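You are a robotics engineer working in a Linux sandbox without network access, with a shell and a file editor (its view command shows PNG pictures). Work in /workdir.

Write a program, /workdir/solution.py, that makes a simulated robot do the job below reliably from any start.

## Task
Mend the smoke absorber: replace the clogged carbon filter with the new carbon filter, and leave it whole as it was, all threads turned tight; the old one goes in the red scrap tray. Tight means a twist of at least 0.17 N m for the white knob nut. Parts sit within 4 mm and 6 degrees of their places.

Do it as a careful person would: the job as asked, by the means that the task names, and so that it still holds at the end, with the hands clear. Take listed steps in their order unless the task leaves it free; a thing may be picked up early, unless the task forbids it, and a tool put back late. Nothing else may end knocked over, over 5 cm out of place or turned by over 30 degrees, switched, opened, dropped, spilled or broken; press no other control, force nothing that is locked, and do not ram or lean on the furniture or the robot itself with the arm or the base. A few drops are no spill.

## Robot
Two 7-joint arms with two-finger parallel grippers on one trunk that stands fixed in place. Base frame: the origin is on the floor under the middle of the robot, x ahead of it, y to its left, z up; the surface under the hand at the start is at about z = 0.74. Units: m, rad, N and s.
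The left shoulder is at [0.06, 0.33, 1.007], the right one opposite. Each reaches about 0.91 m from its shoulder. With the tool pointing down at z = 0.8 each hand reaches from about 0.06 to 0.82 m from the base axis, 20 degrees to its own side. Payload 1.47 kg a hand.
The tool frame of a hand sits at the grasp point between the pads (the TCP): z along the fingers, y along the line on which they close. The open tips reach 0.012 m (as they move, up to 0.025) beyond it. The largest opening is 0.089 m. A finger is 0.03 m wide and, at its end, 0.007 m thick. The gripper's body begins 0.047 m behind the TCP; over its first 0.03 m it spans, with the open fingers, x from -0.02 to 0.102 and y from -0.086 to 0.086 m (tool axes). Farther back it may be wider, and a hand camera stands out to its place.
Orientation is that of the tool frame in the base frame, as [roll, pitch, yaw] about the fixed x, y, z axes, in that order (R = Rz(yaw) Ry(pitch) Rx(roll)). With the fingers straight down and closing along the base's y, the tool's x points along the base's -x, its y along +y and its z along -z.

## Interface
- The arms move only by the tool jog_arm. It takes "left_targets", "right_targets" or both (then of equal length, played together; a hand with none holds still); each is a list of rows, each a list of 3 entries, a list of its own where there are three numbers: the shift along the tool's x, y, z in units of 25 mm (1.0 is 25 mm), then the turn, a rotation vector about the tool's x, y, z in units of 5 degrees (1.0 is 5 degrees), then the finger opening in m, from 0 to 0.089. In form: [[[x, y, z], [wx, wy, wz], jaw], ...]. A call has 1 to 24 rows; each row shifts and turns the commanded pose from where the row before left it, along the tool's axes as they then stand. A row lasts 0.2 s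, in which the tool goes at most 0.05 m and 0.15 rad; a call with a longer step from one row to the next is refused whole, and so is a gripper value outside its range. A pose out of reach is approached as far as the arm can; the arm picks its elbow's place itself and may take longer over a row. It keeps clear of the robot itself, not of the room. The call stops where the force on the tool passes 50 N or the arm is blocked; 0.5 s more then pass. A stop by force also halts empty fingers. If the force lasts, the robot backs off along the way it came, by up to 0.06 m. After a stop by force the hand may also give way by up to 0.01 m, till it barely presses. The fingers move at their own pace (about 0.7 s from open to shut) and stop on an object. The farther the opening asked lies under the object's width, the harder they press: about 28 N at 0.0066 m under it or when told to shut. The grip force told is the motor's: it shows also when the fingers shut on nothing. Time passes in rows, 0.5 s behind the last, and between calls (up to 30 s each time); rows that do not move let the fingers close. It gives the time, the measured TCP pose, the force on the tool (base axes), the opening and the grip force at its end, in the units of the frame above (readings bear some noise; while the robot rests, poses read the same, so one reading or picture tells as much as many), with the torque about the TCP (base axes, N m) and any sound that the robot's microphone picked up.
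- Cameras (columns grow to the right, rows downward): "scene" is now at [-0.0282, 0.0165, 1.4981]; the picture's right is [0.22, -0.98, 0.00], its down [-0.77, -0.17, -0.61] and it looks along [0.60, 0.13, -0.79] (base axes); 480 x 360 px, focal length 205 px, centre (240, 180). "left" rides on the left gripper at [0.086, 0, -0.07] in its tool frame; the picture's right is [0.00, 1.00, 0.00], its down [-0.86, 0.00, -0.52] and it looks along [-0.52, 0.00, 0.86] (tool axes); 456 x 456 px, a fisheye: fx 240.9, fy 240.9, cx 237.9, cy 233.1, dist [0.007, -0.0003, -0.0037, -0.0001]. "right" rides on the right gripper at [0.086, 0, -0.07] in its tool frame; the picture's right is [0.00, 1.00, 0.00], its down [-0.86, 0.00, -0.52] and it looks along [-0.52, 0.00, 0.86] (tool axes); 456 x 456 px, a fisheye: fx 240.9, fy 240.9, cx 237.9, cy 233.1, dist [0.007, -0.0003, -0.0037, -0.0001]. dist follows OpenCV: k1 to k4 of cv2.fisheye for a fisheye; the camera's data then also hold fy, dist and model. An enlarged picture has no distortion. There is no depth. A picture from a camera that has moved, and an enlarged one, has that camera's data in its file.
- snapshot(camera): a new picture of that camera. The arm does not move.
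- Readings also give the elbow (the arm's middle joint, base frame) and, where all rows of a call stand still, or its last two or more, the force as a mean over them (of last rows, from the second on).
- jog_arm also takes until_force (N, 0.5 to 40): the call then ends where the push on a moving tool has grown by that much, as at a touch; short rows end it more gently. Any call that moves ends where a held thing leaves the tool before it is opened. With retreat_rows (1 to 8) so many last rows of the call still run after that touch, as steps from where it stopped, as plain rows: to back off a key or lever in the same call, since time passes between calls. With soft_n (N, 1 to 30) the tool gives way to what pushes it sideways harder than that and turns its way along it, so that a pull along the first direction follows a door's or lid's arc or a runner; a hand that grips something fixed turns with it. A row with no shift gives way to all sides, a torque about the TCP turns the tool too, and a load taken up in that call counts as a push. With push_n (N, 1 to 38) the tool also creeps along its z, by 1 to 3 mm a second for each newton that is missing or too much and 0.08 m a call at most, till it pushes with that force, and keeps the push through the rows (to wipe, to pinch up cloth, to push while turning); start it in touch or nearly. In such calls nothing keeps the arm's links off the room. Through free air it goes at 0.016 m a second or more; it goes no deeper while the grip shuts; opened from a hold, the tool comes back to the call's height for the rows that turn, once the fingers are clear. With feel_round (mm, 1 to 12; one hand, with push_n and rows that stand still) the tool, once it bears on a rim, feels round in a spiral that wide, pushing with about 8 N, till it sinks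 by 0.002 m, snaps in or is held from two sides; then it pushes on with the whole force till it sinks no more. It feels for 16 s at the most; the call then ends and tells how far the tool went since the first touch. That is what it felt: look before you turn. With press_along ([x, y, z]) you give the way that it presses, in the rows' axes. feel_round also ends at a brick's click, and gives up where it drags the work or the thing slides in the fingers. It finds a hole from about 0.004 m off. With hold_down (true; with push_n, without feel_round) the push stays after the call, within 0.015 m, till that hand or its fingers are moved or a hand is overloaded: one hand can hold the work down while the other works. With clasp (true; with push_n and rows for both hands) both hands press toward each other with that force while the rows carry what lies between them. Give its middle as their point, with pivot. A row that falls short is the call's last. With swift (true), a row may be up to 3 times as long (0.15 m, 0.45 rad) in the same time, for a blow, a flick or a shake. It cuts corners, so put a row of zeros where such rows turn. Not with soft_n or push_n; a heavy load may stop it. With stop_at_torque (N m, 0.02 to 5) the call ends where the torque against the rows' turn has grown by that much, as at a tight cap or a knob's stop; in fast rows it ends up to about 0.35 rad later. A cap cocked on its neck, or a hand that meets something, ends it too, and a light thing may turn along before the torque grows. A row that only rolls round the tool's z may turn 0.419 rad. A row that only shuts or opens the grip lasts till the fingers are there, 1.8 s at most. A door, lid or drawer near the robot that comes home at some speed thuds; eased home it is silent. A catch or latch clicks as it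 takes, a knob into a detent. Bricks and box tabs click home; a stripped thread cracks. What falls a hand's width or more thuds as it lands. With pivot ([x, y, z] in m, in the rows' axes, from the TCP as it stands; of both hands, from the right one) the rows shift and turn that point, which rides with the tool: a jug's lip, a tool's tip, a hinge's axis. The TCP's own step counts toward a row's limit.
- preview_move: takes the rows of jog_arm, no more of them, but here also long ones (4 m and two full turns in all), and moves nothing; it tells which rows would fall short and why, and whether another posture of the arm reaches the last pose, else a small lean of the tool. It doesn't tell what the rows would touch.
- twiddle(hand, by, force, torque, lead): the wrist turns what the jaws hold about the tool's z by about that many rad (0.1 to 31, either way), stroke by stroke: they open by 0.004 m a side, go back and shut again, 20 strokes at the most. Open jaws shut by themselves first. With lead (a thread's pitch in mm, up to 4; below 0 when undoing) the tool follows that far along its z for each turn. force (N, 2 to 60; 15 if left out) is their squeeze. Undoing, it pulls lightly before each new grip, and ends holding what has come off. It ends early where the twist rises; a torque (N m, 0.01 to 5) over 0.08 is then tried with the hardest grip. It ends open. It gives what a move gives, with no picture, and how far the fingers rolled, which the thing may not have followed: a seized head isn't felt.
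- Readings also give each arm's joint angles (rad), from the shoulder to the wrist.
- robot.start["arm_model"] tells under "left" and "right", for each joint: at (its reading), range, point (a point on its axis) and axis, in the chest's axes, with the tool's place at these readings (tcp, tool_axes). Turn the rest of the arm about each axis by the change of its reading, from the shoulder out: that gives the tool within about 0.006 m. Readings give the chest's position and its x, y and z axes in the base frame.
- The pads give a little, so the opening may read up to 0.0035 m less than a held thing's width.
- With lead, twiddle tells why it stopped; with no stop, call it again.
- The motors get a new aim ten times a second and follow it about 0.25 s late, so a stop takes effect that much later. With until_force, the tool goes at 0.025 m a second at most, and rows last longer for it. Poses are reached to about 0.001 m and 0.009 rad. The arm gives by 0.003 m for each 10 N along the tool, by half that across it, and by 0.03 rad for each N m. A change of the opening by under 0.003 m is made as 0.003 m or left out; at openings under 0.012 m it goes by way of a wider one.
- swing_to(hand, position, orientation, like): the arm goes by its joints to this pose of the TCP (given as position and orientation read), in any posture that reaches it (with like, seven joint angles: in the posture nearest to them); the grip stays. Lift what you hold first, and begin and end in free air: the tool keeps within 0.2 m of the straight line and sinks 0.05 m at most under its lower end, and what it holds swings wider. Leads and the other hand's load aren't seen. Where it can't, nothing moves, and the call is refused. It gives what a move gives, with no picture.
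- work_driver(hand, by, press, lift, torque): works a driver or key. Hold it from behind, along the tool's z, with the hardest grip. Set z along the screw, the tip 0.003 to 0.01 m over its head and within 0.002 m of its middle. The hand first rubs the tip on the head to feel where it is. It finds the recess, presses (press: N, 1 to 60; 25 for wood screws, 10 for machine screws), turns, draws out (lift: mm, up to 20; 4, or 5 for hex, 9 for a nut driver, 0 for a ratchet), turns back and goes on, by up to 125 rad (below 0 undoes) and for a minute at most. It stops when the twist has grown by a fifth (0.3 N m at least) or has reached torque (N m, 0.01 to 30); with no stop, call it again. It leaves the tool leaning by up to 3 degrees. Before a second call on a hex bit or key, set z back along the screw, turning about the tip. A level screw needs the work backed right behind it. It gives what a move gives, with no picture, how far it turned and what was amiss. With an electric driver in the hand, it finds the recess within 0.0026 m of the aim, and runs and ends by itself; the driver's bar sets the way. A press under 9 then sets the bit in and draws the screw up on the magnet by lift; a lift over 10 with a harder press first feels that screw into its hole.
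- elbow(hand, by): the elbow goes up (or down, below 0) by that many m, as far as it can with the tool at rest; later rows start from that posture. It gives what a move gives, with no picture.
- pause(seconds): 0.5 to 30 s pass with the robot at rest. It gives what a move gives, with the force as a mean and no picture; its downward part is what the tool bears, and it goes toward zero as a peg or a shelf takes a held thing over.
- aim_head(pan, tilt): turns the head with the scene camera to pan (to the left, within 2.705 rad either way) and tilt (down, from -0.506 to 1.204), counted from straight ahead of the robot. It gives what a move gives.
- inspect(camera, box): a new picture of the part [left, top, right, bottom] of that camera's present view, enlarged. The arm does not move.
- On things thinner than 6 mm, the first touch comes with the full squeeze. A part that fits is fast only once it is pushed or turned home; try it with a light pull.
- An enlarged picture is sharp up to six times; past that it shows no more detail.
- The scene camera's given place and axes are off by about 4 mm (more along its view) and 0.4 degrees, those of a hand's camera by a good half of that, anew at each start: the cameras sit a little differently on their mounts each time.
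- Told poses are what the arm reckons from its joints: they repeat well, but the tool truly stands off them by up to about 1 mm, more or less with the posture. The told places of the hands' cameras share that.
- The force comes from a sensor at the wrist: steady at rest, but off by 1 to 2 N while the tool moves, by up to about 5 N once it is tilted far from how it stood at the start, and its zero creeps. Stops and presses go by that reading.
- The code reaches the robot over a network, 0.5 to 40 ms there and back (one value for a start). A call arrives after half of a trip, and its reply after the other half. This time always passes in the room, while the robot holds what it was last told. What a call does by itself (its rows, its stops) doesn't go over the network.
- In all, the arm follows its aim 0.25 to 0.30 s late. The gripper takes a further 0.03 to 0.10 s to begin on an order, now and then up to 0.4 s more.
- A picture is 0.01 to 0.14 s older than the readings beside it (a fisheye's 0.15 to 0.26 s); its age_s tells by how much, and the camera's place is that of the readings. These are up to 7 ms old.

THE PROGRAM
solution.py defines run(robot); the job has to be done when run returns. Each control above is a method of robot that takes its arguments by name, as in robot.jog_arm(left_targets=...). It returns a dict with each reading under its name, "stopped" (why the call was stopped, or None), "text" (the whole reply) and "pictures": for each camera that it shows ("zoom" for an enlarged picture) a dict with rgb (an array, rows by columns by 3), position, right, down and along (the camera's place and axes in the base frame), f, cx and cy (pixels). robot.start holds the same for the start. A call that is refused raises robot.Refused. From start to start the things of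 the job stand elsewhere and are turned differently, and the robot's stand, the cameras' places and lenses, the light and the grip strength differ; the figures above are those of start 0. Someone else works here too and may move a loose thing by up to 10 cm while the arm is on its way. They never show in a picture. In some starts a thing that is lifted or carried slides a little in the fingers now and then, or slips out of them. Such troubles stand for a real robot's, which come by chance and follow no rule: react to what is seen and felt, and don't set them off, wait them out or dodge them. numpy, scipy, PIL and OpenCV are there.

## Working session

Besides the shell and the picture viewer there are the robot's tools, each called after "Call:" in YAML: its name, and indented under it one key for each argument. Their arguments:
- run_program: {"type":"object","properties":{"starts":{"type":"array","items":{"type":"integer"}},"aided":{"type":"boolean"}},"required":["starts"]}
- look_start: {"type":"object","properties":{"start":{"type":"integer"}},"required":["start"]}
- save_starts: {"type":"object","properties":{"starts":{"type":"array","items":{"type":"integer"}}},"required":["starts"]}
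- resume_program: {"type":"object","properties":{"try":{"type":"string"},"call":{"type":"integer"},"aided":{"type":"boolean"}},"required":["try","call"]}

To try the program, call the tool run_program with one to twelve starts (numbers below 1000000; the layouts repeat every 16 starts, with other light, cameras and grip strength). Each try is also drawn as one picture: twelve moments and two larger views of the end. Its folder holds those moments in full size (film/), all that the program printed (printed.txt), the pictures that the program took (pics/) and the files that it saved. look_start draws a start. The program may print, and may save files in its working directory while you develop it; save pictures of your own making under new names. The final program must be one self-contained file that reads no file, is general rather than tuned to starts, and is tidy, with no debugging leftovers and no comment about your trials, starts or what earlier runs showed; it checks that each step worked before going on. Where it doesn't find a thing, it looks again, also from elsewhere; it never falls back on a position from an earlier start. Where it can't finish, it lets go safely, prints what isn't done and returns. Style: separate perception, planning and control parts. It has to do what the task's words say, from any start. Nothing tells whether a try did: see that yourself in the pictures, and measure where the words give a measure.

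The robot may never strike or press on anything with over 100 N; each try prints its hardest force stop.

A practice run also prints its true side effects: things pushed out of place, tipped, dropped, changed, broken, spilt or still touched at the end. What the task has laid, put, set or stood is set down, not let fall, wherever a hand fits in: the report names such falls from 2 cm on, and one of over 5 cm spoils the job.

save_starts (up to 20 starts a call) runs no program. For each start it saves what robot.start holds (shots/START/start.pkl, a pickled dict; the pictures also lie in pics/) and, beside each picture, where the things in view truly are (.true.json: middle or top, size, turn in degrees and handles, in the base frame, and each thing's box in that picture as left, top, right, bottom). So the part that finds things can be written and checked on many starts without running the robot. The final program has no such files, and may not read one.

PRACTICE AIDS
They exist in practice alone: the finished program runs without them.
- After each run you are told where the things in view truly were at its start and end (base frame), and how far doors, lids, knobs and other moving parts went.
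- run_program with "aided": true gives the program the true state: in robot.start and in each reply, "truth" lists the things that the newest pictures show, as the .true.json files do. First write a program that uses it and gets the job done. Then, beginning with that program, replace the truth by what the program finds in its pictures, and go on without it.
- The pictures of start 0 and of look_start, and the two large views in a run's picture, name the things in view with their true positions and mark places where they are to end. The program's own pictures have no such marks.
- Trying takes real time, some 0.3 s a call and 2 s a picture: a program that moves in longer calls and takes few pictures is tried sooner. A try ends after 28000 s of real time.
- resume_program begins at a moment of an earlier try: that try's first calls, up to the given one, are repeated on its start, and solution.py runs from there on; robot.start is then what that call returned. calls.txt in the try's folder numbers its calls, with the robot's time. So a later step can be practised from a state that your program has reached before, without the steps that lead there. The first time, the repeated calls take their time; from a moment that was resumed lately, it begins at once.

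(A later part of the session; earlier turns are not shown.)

Call:
run_program:
  starts: [0,1,2,3]
  aided: true

```text
start 0: the program ran to its end; ended at 527 s after 347 calls; force stops 0; side effects: none; picture: runs/010_start0/film.png
truly, at the start (base frame, m): smoke absorber middle [0.645, 0.165, 0.783], turned 59.0 degrees; new carbon filter middle [0.441, -0.012, 0.754], turned 164.0 degrees; absorber grille middle [0.645, 0.165, 0.822], turned 59.0 degrees; white knob nut middle [0.606, 0.101, 0.822], turned 59.0 degrees; white knob nut middle [0.684, 0.229, 0.822], turned 59.0 degrees; clogged carbon filter middle [0.645, 0.165, 0.792], turned 59.0 degrees; red scrap tray top [0.427, 0.171, 0.744], turned -5.0 degrees; leaflet middle [0.515, 0.44, 0.873], turned -6.0 degrees; scrap tray middle [0.427, 0.171, 0.754], turned -5.0 degrees
truly, at the end (base frame, m): smoke absorber middle [0.644, 0.163, 0.783], turned 58.0 degrees; new carbon filter middle [0.643, 0.163, 0.792], turned -122.0 degrees; absorber grille middle [0.644, 0.163, 0.822], turned 58.0 degrees; white knob nut middle [0.605, 0.1, 0.822], turned -6.0 degrees; white knob nut middle [0.743, 0.279, 0.747], turned -98.0 degrees; clogged carbon filter middle [0.426, 0.17, 0.758], turned 85.0 degrees; red scrap tray top [0.427, 0.171, 0.744], turned -5.0 degrees; scrap tray middle [0.427, 0.171, 0.754], turned -5.0 degrees; leaflet middle [0.515, 0.44, 0.873], turned -6.0 degrees; pulse tester middle [0.985, 0.14, 0.75], turned 80.0 degrees; servo motor middle [0.984, 0.023, 0.75], turned 12.0 degrees
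truly, parts that move: brown kit box inner wall turns from 90 (shut) to 0 (open) degrees: 0 at the start, 0 to 0 on the way, 0 at the end; brown kit box wall top turns from 90 (shut) to 0 (open) degrees: -0 at the start, -0 to -0 on the way, -0 at the end; brown kit box left front ear turns from 90 (shut) to 0 (open) degrees: -0 at the start, -0 to -0 on the way, -0 at the end; brown kit box front wall turns from 90 (shut) to 0 (open) degrees: -0 at the start, -0 to -0 on the way, -0 at the end; brown kit box right front ear turns from 90 (shut) to 0 (open) degrees: -0 at the start, -0 to -0 on the way, -0 at the end
Not done: the first nut does not get tight

start 1: the program ran to its end; ended at 451 s after 287 calls; force stops 0; side effects: sa nut0 is still touched; picture: runs/010_start1/film.png
truly, at the start (base frame, m): smoke absorber middle [0.684, -0.016, 0.783], turned 35.0 degrees; new carbon filter middle [0.446, -0.105, 0.754], turned 12.0 degrees; absorber grille middle [0.684, -0.016, 0.822], turned 35.0 degrees; white knob nut middle [0.623, -0.059, 0.822], turned 35.0 degrees; white knob nut middle [0.746, 0.027, 0.822], turned 35.0 degrees; clogged carbon filter middle [0.684, -0.016, 0.792], turned 35.0 degrees; red scrap tray top [0.4, 0.085, 0.744], turned 0.0 degrees; scrap tray middle [0.4, 0.085, 0.754], turned 0.0 degrees; leaflet middle [0.647, 0.345, 0.873], turned 3.0 degrees
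truly, at the end (base frame, m): smoke absorber middle [0.625, 0.034, 0.783], turned 35.0 degrees; new carbon filter middle [0.625, 0.034, 0.792], turned 35.0 degrees; absorber grille middle [0.626, 0.034, 0.822], turned 35.0 degrees; white knob nut middle [0.564, -0.009, 0.828], turned -44.0 degrees; white knob nut middle [0.728, 0.146, 0.747], turned -113.0 degrees; clogged carbon filter middle [0.4, 0.087, 0.758], turned 0.0 degrees; red scrap tray top [0.4, 0.085, 0.744], turned 0.0 degrees; scrap tray middle [0.4, 0.085, 0.754], turned 0.0 degrees; leaflet middle [0.647, 0.345, 0.873], turned 3.0 degrees; pulse tester middle [0.985, 0.04, 0.75], turned 80.0 degrees; servo motor middle [0.984, -0.077, 0.75], turned 12.0 degrees
truly, parts that move: brown kit box inner wall turns from 90 (shut) to 0 (open) degrees: 0 at the start, 0 to 0 on the way, 0 at the end; brown kit box wall top turns from 90 (shut) to 0 (open) degrees: -0 at the start, -0 to -0 on the way, -0 at the end; brown kit box left front ear turns from 90 (shut) to 0 (open) degrees: -0 at the start, -0 to -0 on the way, -0 at the end; brown kit box front wall turns from 90 (shut) to 0 (open) degrees: -0 at the start, -0 to -0 on the way, -0 at the end; brown kit box right front ear turns from 90 (shut) to 0 (open) degrees: -0 at the start, -0 to -0 on the way, -0 at the end
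Not done: the first nut did not go onto its stud

start 2: the program ran to its end; ended at 310 s after 192 calls; force stops 0; side effects: none; picture: runs/010_start2/film.png
truly, at the start (base frame, m): smoke absorber middle [0.696, -0.044, 0.783], turned -53.0 degrees; new carbon filter middle [0.438, -0.094, 0.754], turned -102.0 degrees; absorber grille middle [0.696, -0.044, 0.822], turned -53.0 degrees; white knob nut middle [0.651, 0.016, 0.822], turned -53.0 degrees; white knob nut middle [0.742, -0.104, 0.822], turned -53.0 degrees; clogged carbon filter middle [0.696, -0.044, 0.792], turned -53.0 degrees; red scrap tray top [0.45, 0.085, 0.744], turned 0.0 degrees; leaflet middle [0.622, 0.32, 0.873], turned 1.0 degrees; scrap tray middle [0.45, 0.085, 0.754], turned 0.0 degrees
truly, at the end (base frame, m): smoke absorber middle [0.656, -0.062, 0.783], turned -53.0 degrees; new carbon filter middle [0.438, -0.094, 0.754], turned -102.0 degrees; absorber grille middle [0.757, 0.089, 0.752], turned -53.0 degrees; white knob nut middle [0.591, 0.078, 0.747], turned -125.0 degrees; white knob nut middle [0.552, -0.152, 0.747], turned -32.0 degrees; clogged carbon filter middle [0.656, -0.063, 0.792], turned -53.0 degrees; red scrap tray top [0.45, 0.085, 0.744], turned 0.0 degrees; leaflet middle [0.622, 0.32, 0.873], turned 1.0 degrees; pulse tester middle [1.035, 0.04, 0.75], turned 80.0 degrees; scrap tray middle [0.45, 0.085, 0.754], turned 0.0 degrees; servo motor middle [1.034, -0.077, 0.75], turned 12.0 degrees; brown kit box inner wall middle [1.123, -0.01, 0.741], turned to 0.0 degrees (shut 90.0, open 0.0); brown kit box wall top middle [1.15, -0.01, 0.741], turned to -0.0 degrees (shut 90.0, open 0.0); brown kit box left front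 ear middle [1.176, 0.095, 0.741], turned to -0.0 degrees (shut 90.0, open 0.0); brown kit box front wall middle [1.178, -0.01, 0.741], turned to -0.0 degrees (shut 90.0, open 0.0)
truly, parts that move: brown kit box inner wall turns from 90 (shut) to 0 (open) degrees: 0 at the start, 0 to 0 on the way, 0 at the end; brown kit box wall top turns from 90 (shut) to 0 (open) degrees: -0 at the start, -0 to -0 on the way, -0 at the end; brown kit box left front ear turns from 90 (shut) to 0 (open) degrees: -0 at the start, -0 to -0 on the way, -0 at the end; brown kit box front wall turns from 90 (shut) to 0 (open) degrees: -0 at the start, -0 to -0 on the way, -0 at the end
Not done: the grille did not come down at its place

start 3: the program ran to its end; ended at 404 s after 255 calls; force stops 0; side effects: sa grille is still touched; picture: runs/010_start3/film.png
truly, at the start (base frame, m): smoke absorber middle [0.671, 0.12, 0.783], turned 0.0 degrees; new carbon filter middle [0.454, -0.064, 0.754], turned 132.0 degrees; absorber grille middle [0.671, 0.12, 0.822], turned 0.0 degrees; white knob nut middle [0.596, 0.12, 0.822], turned 0.0 degrees; white knob nut middle [0.746, 0.12, 0.822], turned 0.0 degrees; clogged carbon filter middle [0.671, 0.12, 0.792], turned 0.0 degrees; red scrap tray top [0.679, -0.088, 0.744], turned 109.0 degrees; leaflet middle [0.683, 0.325, 0.873], turned 5.0 degrees
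truly, at the end (base frame, m): smoke absorber middle [0.601, 0.101, 0.783], turned 0.0 degrees; new carbon filter middle [0.601, 0.101, 0.792], turned -180.0 degrees; absorber grille middle [0.6, 0.1, 0.829], turned 1.0 degrees; white knob nut middle [0.446, 0.101, 0.747], turned 39.0 degrees; white knob nut middle [0.435, 0.172, 0.747], turned 92.0 degrees; clogged carbon filter middle [0.679, -0.089, 0.758], turned 19.0 degrees; red scrap tray top [0.679, -0.088, 0.744], turned 109.0 degrees; scrap tray middle [0.679, -0.088, 0.754], turned 109.0 degrees; leaflet middle [0.683, 0.325, 0.873], turned 5.0 degrees
truly, parts that move: brown kit box inner wall turns from 90 (shut) to 0 (open) degrees: 0 at the start, 0 to 0 on the way, 0 at the end; brown kit box wall top turns from 90 (shut) to 0 (open) degrees: -0 at the start, -0 to -0 on the way, -0 at the end; brown kit box left front ear turns from 90 (shut) to 0 (open) degrees: -0 at the start, -0 to -0 on the way, -0 at the end; brown kit box front wall turns from 90 (shut) to 0 (open) degrees: -0 at the start, -0 to -0 on the way, -0 at the end
Not done: the grille did not come down at its place
```

```bash
cd /workdir && ls runs/010_start0 && wc runs/010_start0/log.txt && cut -c1-210 runs/010_start0/log.txt | head -150
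```

```text
calls.txt
film
film.png
log.txt
pics
printed.txt
shots.pkl
solution.py
  482  7725 45372 runs/010_start0/log.txt
GET_READY
  1 2.2 swing l n0 dq0.02 p[ 349.3  307.1 1114.9] q3/7 [-0.29 -1.28] w0.496 F[ 0.2 -0.2  0.1] T0.0 gap88.8   
  2 4.4 swing l n0 dq0.00 p[ 339.6  330.3 1100.2] q3/7 [-0.  0.] w0.415 F[ 0.1 -0.3  0. ] T0.01 gap88.8   
  3 6.7 swing r n0 dq0.02 p[ 483.2 -232.3 1110.4] q3/7 [ 0.12 -1.32] w0.342 F[ 0.   0.5 -0.3] T0.01 gap88.8   
  4 8.9 swing r n0 dq0.00 p[ 340.  -330.5 1100.3] q3/7 [-0.   -0.01] w0.350 F[ 0.3  0.3 -0.2] T0.01 gap88.8   
SURVEY
  5 10.1 aim_h r n0 p[ 340.3 -330.4 1100.4] q3/7 [ 0.   -0.01] w0.350 F[ 0.1  0.  -0.1] T0.01 gap88.8   
  6 11.1 pause r n0 p[ 340.3 -330.4 1100.4] q3/7 [ 0.   -0.01] w0.350 F[ 0.   0.  -0.1] T0.0 gap88.8   
  picture 0 scene
READ_SCENE
    search CLOSED_ABSORBER r0.45 [0.76 0.55 0.41] d[ -4.16 160.12]
    search TRAY r0.45 [0.85 0.34 0.29] d[-220.38  168.53]
    search FILTER r0.45 [0.9  0.56 0.53] d[-207.42  -14.14]
    fit FILTER sup1.00 n42 d[-2.3 -1.7 -0. ][ 0.   -0.    0.24] 
BRING_WITHIN_REACH
CALIBRATE left
  8 13.8 swing l n0 dq0.08 p[ 511.8  267.2 1064.6] q3/7 [0.07 0.  ] w0.409 F[ 0.3  0.  -0.4] T-0.01 gap88.8   
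  9 15.3 swing l n0 dq0.02 p[644.6 160.4 929.2] q3/7 [0.02 0.01] w0.361 F[0.2 0.1 0.1] T0.01 gap88.8   
  10 16.9 jog_a l n1 p[645.6 160.4 929.8] q3/7 [0.02 0.01] w0.361 F[ 0.3 -0.2  0.1] T0.0 gap88.8   
  picture 1 left
    search CLOSED_ABSORBER r0.025 [0.75] d[0.   4.16]
    fit CLOSED_ABSORBER sup0.82 n64 d[ 0.16  1.47 -0.03][0.  0.  0.6] 
SIGHT left smoke absorber True err[ 0.32 -0.19] dz0.0 yaw0 tilt0
  12 20.1 swing l n0 dq0.03 p[644.8 165.1 930. ] q3/7 [-0.03  2.09] w0.359 F[ 0.   0.  -0.4] T0.0 gap88.8   
  13 20.9 jog_a l n1 p[644.8 165.1 930. ] q3/7 [-0.03  2.09] w0.359 F[ 0.5 -0.1 -0.6] T0.0 gap88.8   
  picture 2 left
    search CLOSED_ABSORBER r0.025 [0.64] d[0. 0.]
    fit CLOSED_ABSORBER sup0.82 n94 d[-0.92 -0.8  -0.12][ 0.   -0.   -0.08] 
SIGHT left smoke absorber True err[0.12 1.02] dz0.0 yaw0 tilt0
  15 24.1 swing l n0 dq0.04 p[644.8 164.6 930. ] q3/7 [0.03 0.01] w0.364 F[-0.3  0.4  0.1] T0.0 gap88.8   
  16 27.2 swing l n0 dq0.04 p[644.7 164.2 930.1] q3/7 [ 0.04 -2.09] w0.364 F[ 0.3 -0.1 -0.1] T0.0 gap88.8   
  17 27.9 jog_a l n1 p[644.7 164.3 930.1] q3/7 [ 0.04 -2.09] w0.364 F[ 0.5  0.3 -0.2] T0.0 gap88.8   
  picture 3 left
    search CLOSED_ABSORBER r0.025 [0.76] d[0. 0.]
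    fit CLOSED_ABSORBER sup0.87 n97 d[ 0.86 -0.27 -0.2 ][0.   0.   0.05] 
SIGHT left smoke absorber True err[-0.56  0.42] dz0.0 yaw0 tilt0
    fit CLOSED_ABSORBER sup0.84 n254 d[-0.27  0.41 -0.  ][ 0.01  0.   -0.04] mount[ 0.3  -0.23 -0.59][0.01 0.01 0.01]
READ_SCENE
    search CLOSED_ABSORBER r0.25 [0.76 0.2  0.04] d[0. 0.]
    search TRAY r0.25 [0.85 0.34 0.3 ] d[0.   4.32]
    search FILTER r0.25 [0.9  0.52 0.49] d[0.   6.29]
    fit FILTER sup1.00 n42 d[-0.24 -2.02 -0.  ][ 0.  -0.   0.2] 
UNSCREW first nut
REACH_FOR_NUT first nut
LOCATE left first nut
CALIBRATE left
  19 33.0 swing l n0 dq0.01 p[606.3 100.2 877.8] q3/7 [-0.  0.] w0.337 F[ 0.2 -0.1  0.2] T0.0 gap88.8   
  20 34.2 jog_a l n1 p[606.3 100.3 877.8] q3/7 [-0. -0.] w0.337 F[0.2 0.  0.1] T0.0 gap50.0   
  21 34.9 jog_a l n1 p[606.3 100.3 877.8] q3/7 [-0. -0.] w0.337 F[0.1 0.3 0. ] T0.0 gap50.0   
  picture 4 left
    search NUT r0.012 [0.56] d[-1.64  0.82]
    fit NUT sup0.79 n38 d[ 0.39 -1.08  0.01][0. 0. 0.] 
SIGHT left first nut True err[ 0.6  -0.18] dz0.5 yaw0 tilt0
  23 37.0 jog_a l n7 p[606.  100.1 878.1] q3/7 [ 0.47 -2.53] w0.378 F[ 0.3 -0.2 -0.1] T0.0 gap36.0   
  24 37.7 jog_a l n1 p[605.4 100.8 861.4] q3/7 [ 0.47 -2.52] w0.380 F[ 0.1 -0.5 -0.3] T0.0 gap36.0   
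  25 38.5 jog_a l n1 p[605.5 102.2 860.5] q3/7 [ 0.46 -2.52] w0.379 F[ 0.  -0.2 -0.3] T0.01 gap36.0   
  26 39.2 jog_a l n1 p[605.7 101.  861.1] q3/7 [ 0.47 -2.53] w0.378 F[ 0.4  0.  -0.2] T0.0 gap36.0   
  27 41.4 jog_a l n8{'until_force': 3.0} p[605.5 100.8 842.2] q3/7 [ 0.46 -2.52] w0.378 F[0.4 0.1 0.3] T0.01 gap36.0   
  28 42.1 jog_a l n1 p[605.5 101.  842.4] q3/7 [ 0.45 -2.51] w0.378 F[0.1 0.2 0. ] T0.0 gap36.0   
  29 42.9 jog_a l n1 p[604.5 101.1 840.9] q3/7 [ 0.46 -2.52] w0.379 F[-0.2  0.2  0.1] T-0.01 gap36.0   
  30 43.6 jog_a l n1 p[605.9 101.7 842.4] q3/7 [ 0.46 -2.52] w0.378 F[ 0.2 -0.1  0.1] T0.0 gap36.0   
  31 44.5 jog_a l n1 p[605.8 100.9 842.8] q3/7 [ 0.46 -2.51] w0.378 F[-0.8 -2.2  0. ] T-0.02 gap24.8   
  32 47.9 jog_a l n14 p[605.7 101.  843.6] q3/7 [-0.52  2.48] w0.275 F[-0.3 -2.9 -0.4] T0.0 gap24.8   
  33 48.9 jog_a l n1 p[606.1 101.7 844.1] q3/7 [-0.52  2.48] w0.276 F[ 0.3 -0.3 -0.3] T0.0 gap35.6   
  34 52.2 jog_a l n14 p[606.6 102.4 843.7] q3/7 [ 0.46 -2.52] w0.378 F[0.1 0.3 0.2] T0.01 gap35.6   
  35 53.1 jog_a l n1 p[605.7 100.9 843.9] q3/7 [ 0.46 -2.51] w0.378 F[ 0.8 -2.5  0. ] T-0.01 gap24.8   
  36 56.5 jog_a l n14 p[605.5 101.1 844.9] q3/7 [-0.5   2.49] w0.277 F[-0.5 -1.6 -2.1] T0.03 gap24.8   
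  37 57.5 jog_a l n1 p[606.1 101.7 845.4] q3/7 [-0.5   2.49] w0.278 F[ 0.5  0.  -0.3] T0.0 gap36.0   
  38 60.8 jog_a l n14 p[606.  101.9 845.5] q3/7 [ 0.46 -2.52] w0.378 F[ 0.  -0.4  0.2] T0.01 gap36.0   
  39 62.3 jog_a l n1 p[606.  101.1 845.8] q3/7 [ 0.46 -2.51] w0.378 F[-0.1 -0.5 -0.6] T0.0 gap24.0   
  40 65.6 jog_a l n14 p[605.7 100.5 846.4] q3/7 [-0.5   2.49] w0.278 F[ 0.2 -2.3 -0.5] T0.02 gap24.0   
  41 66.6 jog_a l n1 p[605.8 101.8 846.6] q3/7 [-0.5  2.5] w0.277 F[-0.1  0.  -0.3] T0.0 gap35.6   
  42 69.9 jog_a l n14 p[605.9 101.9 846.9] q3/7 [ 0.46 -2.52] w0.378 F[ 0.6  0.2 -0.4] T0.02 gap35.6   
  43 71.3 jog_a l n1 p[606.  101.3 847. ] q3/7 [ 0.46 -2.52] w0.378 F[ 0.5 -0.6 -0.1] T0.0 gap24.8   
  44 74.6 jog_a l n14 p[605.8 100.5 848. ] q3/7 [-0.5  2.5] w0.278 F[ 0.2 -2.6 -1.3] T-0.02 gap24.8   
  45 75.6 jog_a l n1 p[605.8 101.8 848. ] q3/7 [-0.5  2.5] w0.279 F[ 0.2  0.  -0.2] T0.01 gap36.0   
  46 78.9 jog_a l n14 p[606.2 101.3 848.5] q3/7 [ 0.46 -2.52] w0.378 F[ 0.5  0.  -0.1] T0.0 gap36.0   
  47 79.9 jog_a l n1 p[606.  101.1 848.1] q3/7 [ 0.46 -2.51] w0.378 F[ 0.2 -0.2  0. ] T-0.01 gap24.8   
  48 83.3 jog_a l n14 p[605.5 100.6 849. ] q3/7 [-0.5  2.5] w0.279 F[ 0.6 -2.6 -3.1] T0.01 gap24.8   
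  49 84.7 jog_a l n1 p[605.6 100.7 849.2] q3/7 [-0.5  2.5] w0.279 F[ 0.2  0.1 -0.4] T0.01 gap36.4   
  50 88.2 jog_a l n14 p[606.4 101.6 849.6] q3/7 [ 0.46 -2.51] w0.378 F[ 0.6  0.5 -0.3] T0.01 gap36.4   
  51 89.3 jog_a l n1 p[606.2 101.4 849.8] q3/7 [ 0.46 -2.52] w0.379 F[ 0.4 -0.1 -0.3] T-0.01 gap24.4   
  52 92.7 jog_a l n14 p[605.6 100.6 850.5] q3/7 [-0.49  2.5 ] w0.281 F[ 0.7 -2.9 -2.9] T0.0 gap24.4   
  53 93.6 jog_a l n1 p[605.8 101.5 850.6] q3/7 [-0.49  2.5 ] w0.280 F[ 0.   0.3 -0.1] T0.0 gap36.0   
  54 97.0 jog_a l n14 p[605.4 101.2 851. ] q3/7 [ 0.47 -2.51] w0.379 F[-0.1 -0.2 -0.4] T0.0 gap36.0   
  55 97.9 jog_a l n1 p[605.5 101.  850.9] q3/7 [ 0.47 -2.51] w0.378 F[ 0.4 -0.6 -0.1] T-0.01 gap24.8   
  56 101.4 jog_a l n14 p[605.6 101.1 852.9] q3/7 [-0.5   2.51] w0.280 F[-1.  -1.5 -0.4] T0.01 gap24.4   
  57 102.3 jog_a l n1 p[606.1 101.6 852.7] q3/7 [-0.49  2.5 ] w0.280 F[ 0.4 -0.3  0.1] T0.01 gap36.0   
  58 105.7 jog_a l n14 p[605.8 101.8 852.6] q3/7 [ 0.46 -2.52] w0.378 F[ 0.3 -0.1  0. ] T0.01 gap36.0   
  59 106.6 jog_a l n1 p[605.7 101.6 852.6] q3/7 [ 0.46 -2.52] w0.378 F[ 0.7 -0.4 -0.2] T0.01 gap24.8   
  60 110.1 jog_a l n14 p[605.9 101.2 854.3] q3/7 [-0.49  2.5 ] w0.281 F[-0.1 -1.3 -0.1] T0.01 gap24.8   
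  61 110.8 jog_a l n1 p[605.8 101.6 856.3] q3/7 [-0.49  2.5 ] w0.282 F[ 0.4 -0.6 -0.5] T0.01 gap24.8   
  62 111.8 jog_a l n1 p[605.9 101.7 856.4] q3/7 [-0.49  2.5 ] w0.282 F[ 0.2 -0.1  0. ] T0.0 gap24.8   
NUT_SPOT first nut left
LIFT left
  63 114.0 jog_a l n6{'until_force': 6.0} p[605.9 101.5 867.8] q3/7 [-0.5   2.51] w0.285 F[ 0.4  0.  -0.4] T0.0 gap24.8 HELD err[-0.9   0.55] dz-4.3 yaw61 tilt0  
  64 116.9 jog_a l n12 p[605.8 101.3 867.7] q3/7 [ 0.26 -1.63] w0.359 F[0.4 0.  0. ] T0.01 gap24.8 HELD err[-0.7  -0.31] dz-4.2 yaw60 tilt0  
CARRY left
  65 118.3 jog_a l n4 p[575.6  41.4 866.4] q3/7 [ 0.28 -1.5 ] w0.337 F[ 0.6  0.5 -0.1] T0.02 gap24.8 HELD err[-0.65 -0.42] dz-3.9 yaw61 tilt1  
  66 119.0 jog_a l n1 p[575.6  41.5 866.5] q3/7 [ 0.28 -1.5 ] w0.337 F[0.5 0.2 0. ] T0.02 gap24.8 HELD err[-0.65 -0.52] dz-4.0 yaw61 tilt0  
  picture 5 left
CHECK_HOLD left
    fit NUT sup0.78 n29 d[-3.46 -0.02 -1.54][ 0.    0.59 -0.  ] 
SET_DOWN left
  68 119.8 jog_a l n1 p[575.5  40.6 866.4] q3/7 [ 0.28 -1.51] w0.337 F[ 0.2 -0.1  0. ] T0.01 gap24.8 HELD err[-0.57 -0.61] dz-3.9 yaw61 tilt0  
  69 120.6 jog_a l n1 p[575.7  41.7 866.5] q3/7 [ 0.28 -1.51] w0.337 F[ 0.2 -0.2  0. ] T0.01 gap24.8 HELD err[-0.77 -0.71] dz-5.0 yaw61 tilt0  
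  70 121.3 jog_a l n1 p[574.8  40.4 866.4] q3/7 [ 0.28 -1.5 ] w0.337 F[ 0.4  0.  -0.4] T0.0 gap24.8 HELD err[-0.67 -0.41] dz-3.9 yaw61 tilt0  
  71 126.3 jog_a l n24{'until_force': 3.0} p[574.4  40.7 771.7] q3/7 [ 0.26 -1.47] w0.327 F[0.5 0.1 0.4] T0.01 gap24.8 HELD err[-0.27 -0.71] dz-4.2 yaw61 tilt0 stopped in row 22 (left hand): the force on the to
  72 127.3 jog_a l n1 p[574.3  40.7 771.7] q3/7 [ 0.26 -1.47] w0.327 F[0.3 0.  0. ] T0.01 gap36.0   
  73 128.9 jog_a l n5 p[574.   40.8 875.1] q3/7 [ 0.3 -1.5] w0.339 F[ 0.3 -0.5 -1.1] T0.0 gap36.0   
UNSCREW second nut
REACH_FOR_NUT second nut
LOCATE left second nut
CALIBRATE left
  74 131.3 swing l n0 dq0.02 p[684.4 228.7 877.6] q3/7 [-0.02 -0.01] w0.377 F[0.4 0.1 0.1] T0.01 gap36.0   
  75 132.2 jog_a l n1 p[684.2 228.6 877.6] q3/7 [-0.02 -0.01] w0.377 F[ 0.2  0.1 -0.3] T0.01 gap50.0   
  76 133.0 jog_a l n1 p[684.2 228.6 877.7] q3/7 [-0.02 -0.01] w0.377 F[ 0.3  0.1 -0.1] T0.02 gap50.0   
  picture 6 left
    search NUT r0.012 [0.54] d[-1.64  0.  ]
    fit NUT sup0.83 n40 d[ 0.92 -0.68  0.02][0. 0. 0.] 
SIGHT left second nut False err[-0.22  0.47] dz0.5 yaw-1 tilt0
FIND_AGAIN left second nut
  78 133.9 swing l n0 dq0.02 p[644.8 164.7 929.4] q3/7 [0.02 0.01] w0.363 F[ 0.2 -0.2 -0.5] T-0.01 gap50.0   
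  79 135.1 jog_a l n1 p[645.3 164.6 929.9] q3/7 [0.02 0.01] w0.363 F[ 0.5  0.  -0.1] T0.01 gap88.8   
  80 135.8 jog_a l n1 p[645.4 164.7 930.1] q3/7 [0.02 0.01] w0.363 F[ 0.5 -0.2  0.3] T0.01 gap88.8   
  picture 7 left
    search CLOSED_ABSORBER r0.13 [0.76 0.32 0.27] d[0. 0.]
    fit CLOSED_ABSORBER sup0.82 n65 d[-0.11  0.78  0.01][-0.    0.   -0.35] 
SIGHT left smoke absorber True err[0.66 0.13] dz0.0 yaw-0 tilt0
  82 138.1 jog_a l n7 p[645.6 163.7 930.1] q3/7 [ 0.47 -2.56] w0.399 F[ 0.5 -0.2 -0.2] T0.01 gap36.0   
  83 139.8 jog_a l n5 p[682.9 229.6 860.4] q3/7 [ 0.41 -2.65] w0.421 F[ 0.4 -0.2 -0.1] T0.0 gap36.0   
  84 140.5 jog_a l n1 p[684.2 228.5 860.9] q3/7 [ 0.41 -2.65] w0.421 F[ 0.5 -0.2 -0.4] T0.01 gap36.0   
  85 141.3 jog_a l n1 p[684. 228. 861.] q3/7 [ 0.42 -2.66] w0.422 F[ 0.6  0.1 -0.2] T0.0 gap36.0   
  86 143.4 jog_a l n8{'until_force': 3.0} p[684.3 228.1 842.3] q3/7 [ 0.41 -2.65] w0.422 F[ 0.1 -0.2 -0.1] T0.01 gap36.0   
  87 144.2 jog_a l n1 p[683.  229.1 841.6] q3/7 [ 0.41 -2.66] w0.423 F[ 0.3  0.2 -0.2] T0.01 gap36.0   
  88 144.9 jog_a l n1 p[684.2 228.5 842.8] q3/7 [ 0.41 -2.65] w0.421 F[ 0.4 -0.2 -0.3] T0.0 gap36.0   
  89 145.7 jog_a l n1 p[684.2 228.7 840.8] q3/7 [ 0.41 -2.65] w0.422 F[ 0.5  0.2 -0.4] T0.01 gap36.0   
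  90 146.6 jog_a l n1 p[684.4 228.8 842.4] q3/7 [ 0.41 -2.65] w0.422 F[0.8 0.3 0.1] T0.04 gap24.4   
  91 150.0 jog_a l n14 p[684.2 228.7 843.4] q3/7 [-0.61  2.32] w0.301 F[ 1.6  0.6 -1.1] T0.0 gap24.4   
  92 150.9 jog_a l n1 p[684.3 228.7 843.5] q3/7 [-0.61  2.32] w0.301 F[ 0.4  0.2 -0.3] T0.0 gap36.4   
  93 154.3 jog_a l n14 p[683.8 228.6 843.3] q3/7 [ 0.39 -2.66] w0.419 F[0.4 0.2 0. ] T0.01 gap36.4   
  94 155.2 jog_a l n1 p[683.8 228.8 843.2] q3/7 [ 0.39 -2.65] w0.419 F[ 0.2  0.6 -0.2] T-0.01 gap24.8   
  95 158.6 jog_a l n14 p[683.8 229.1 843.9] q3/7 [-0.6   2.33] w0.302 F[ 0.2  2.3 -1.5] T0.03 gap24.8   
  96 159.5 jog_a l n1 p[683.8 228.7 844.8] q3/7 [-0.6   2.33] w0.303 F[ 0.1  0.  -0.4] T0.01 gap36.0   
  97 162.9 jog_a l n14 p[684.1 228.6 844.4] q3/7 [ 0.4  -2.65] w0.420 F[ 0.4  0.2 -0.6] T0.01 gap36.0   
  98 163.8 jog_a l n1 p[684.  228.9 844.4] q3/7 [ 0.4  -2.65] w0.420 F[ 0.6  0.3 -0.2] T-0.01 gap24.8   
  99 167.2 jog_a l n14 p[684.  229.1 845.3] q3/7 [-0.59  2.33] w0.305 F[ 1.3  0.8 -3.1] T-0.02 gap24.8   
  100 168.1 jog_a l n1 p[684.1 228.7 846.1] q3/7 [-0.59  2.33] w0.305 F[ 0.5 -0.1 -0.4] T0.0 gap36.0   
  101 171.5 jog_a l n14 p[684.2 228.5 846.3] q3/7 [ 0.41 -2.65] w0.421 F[-0.2 -0.1 -0.8] T0.0 gap36.0   
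  102 172.4 jog_a l n1 p[684.1 228.9 846.2] q3/7 [ 0.41 -2.66] w0.421 F[-0.1  0.2 -0.5] T-0.02 gap24.4   
```

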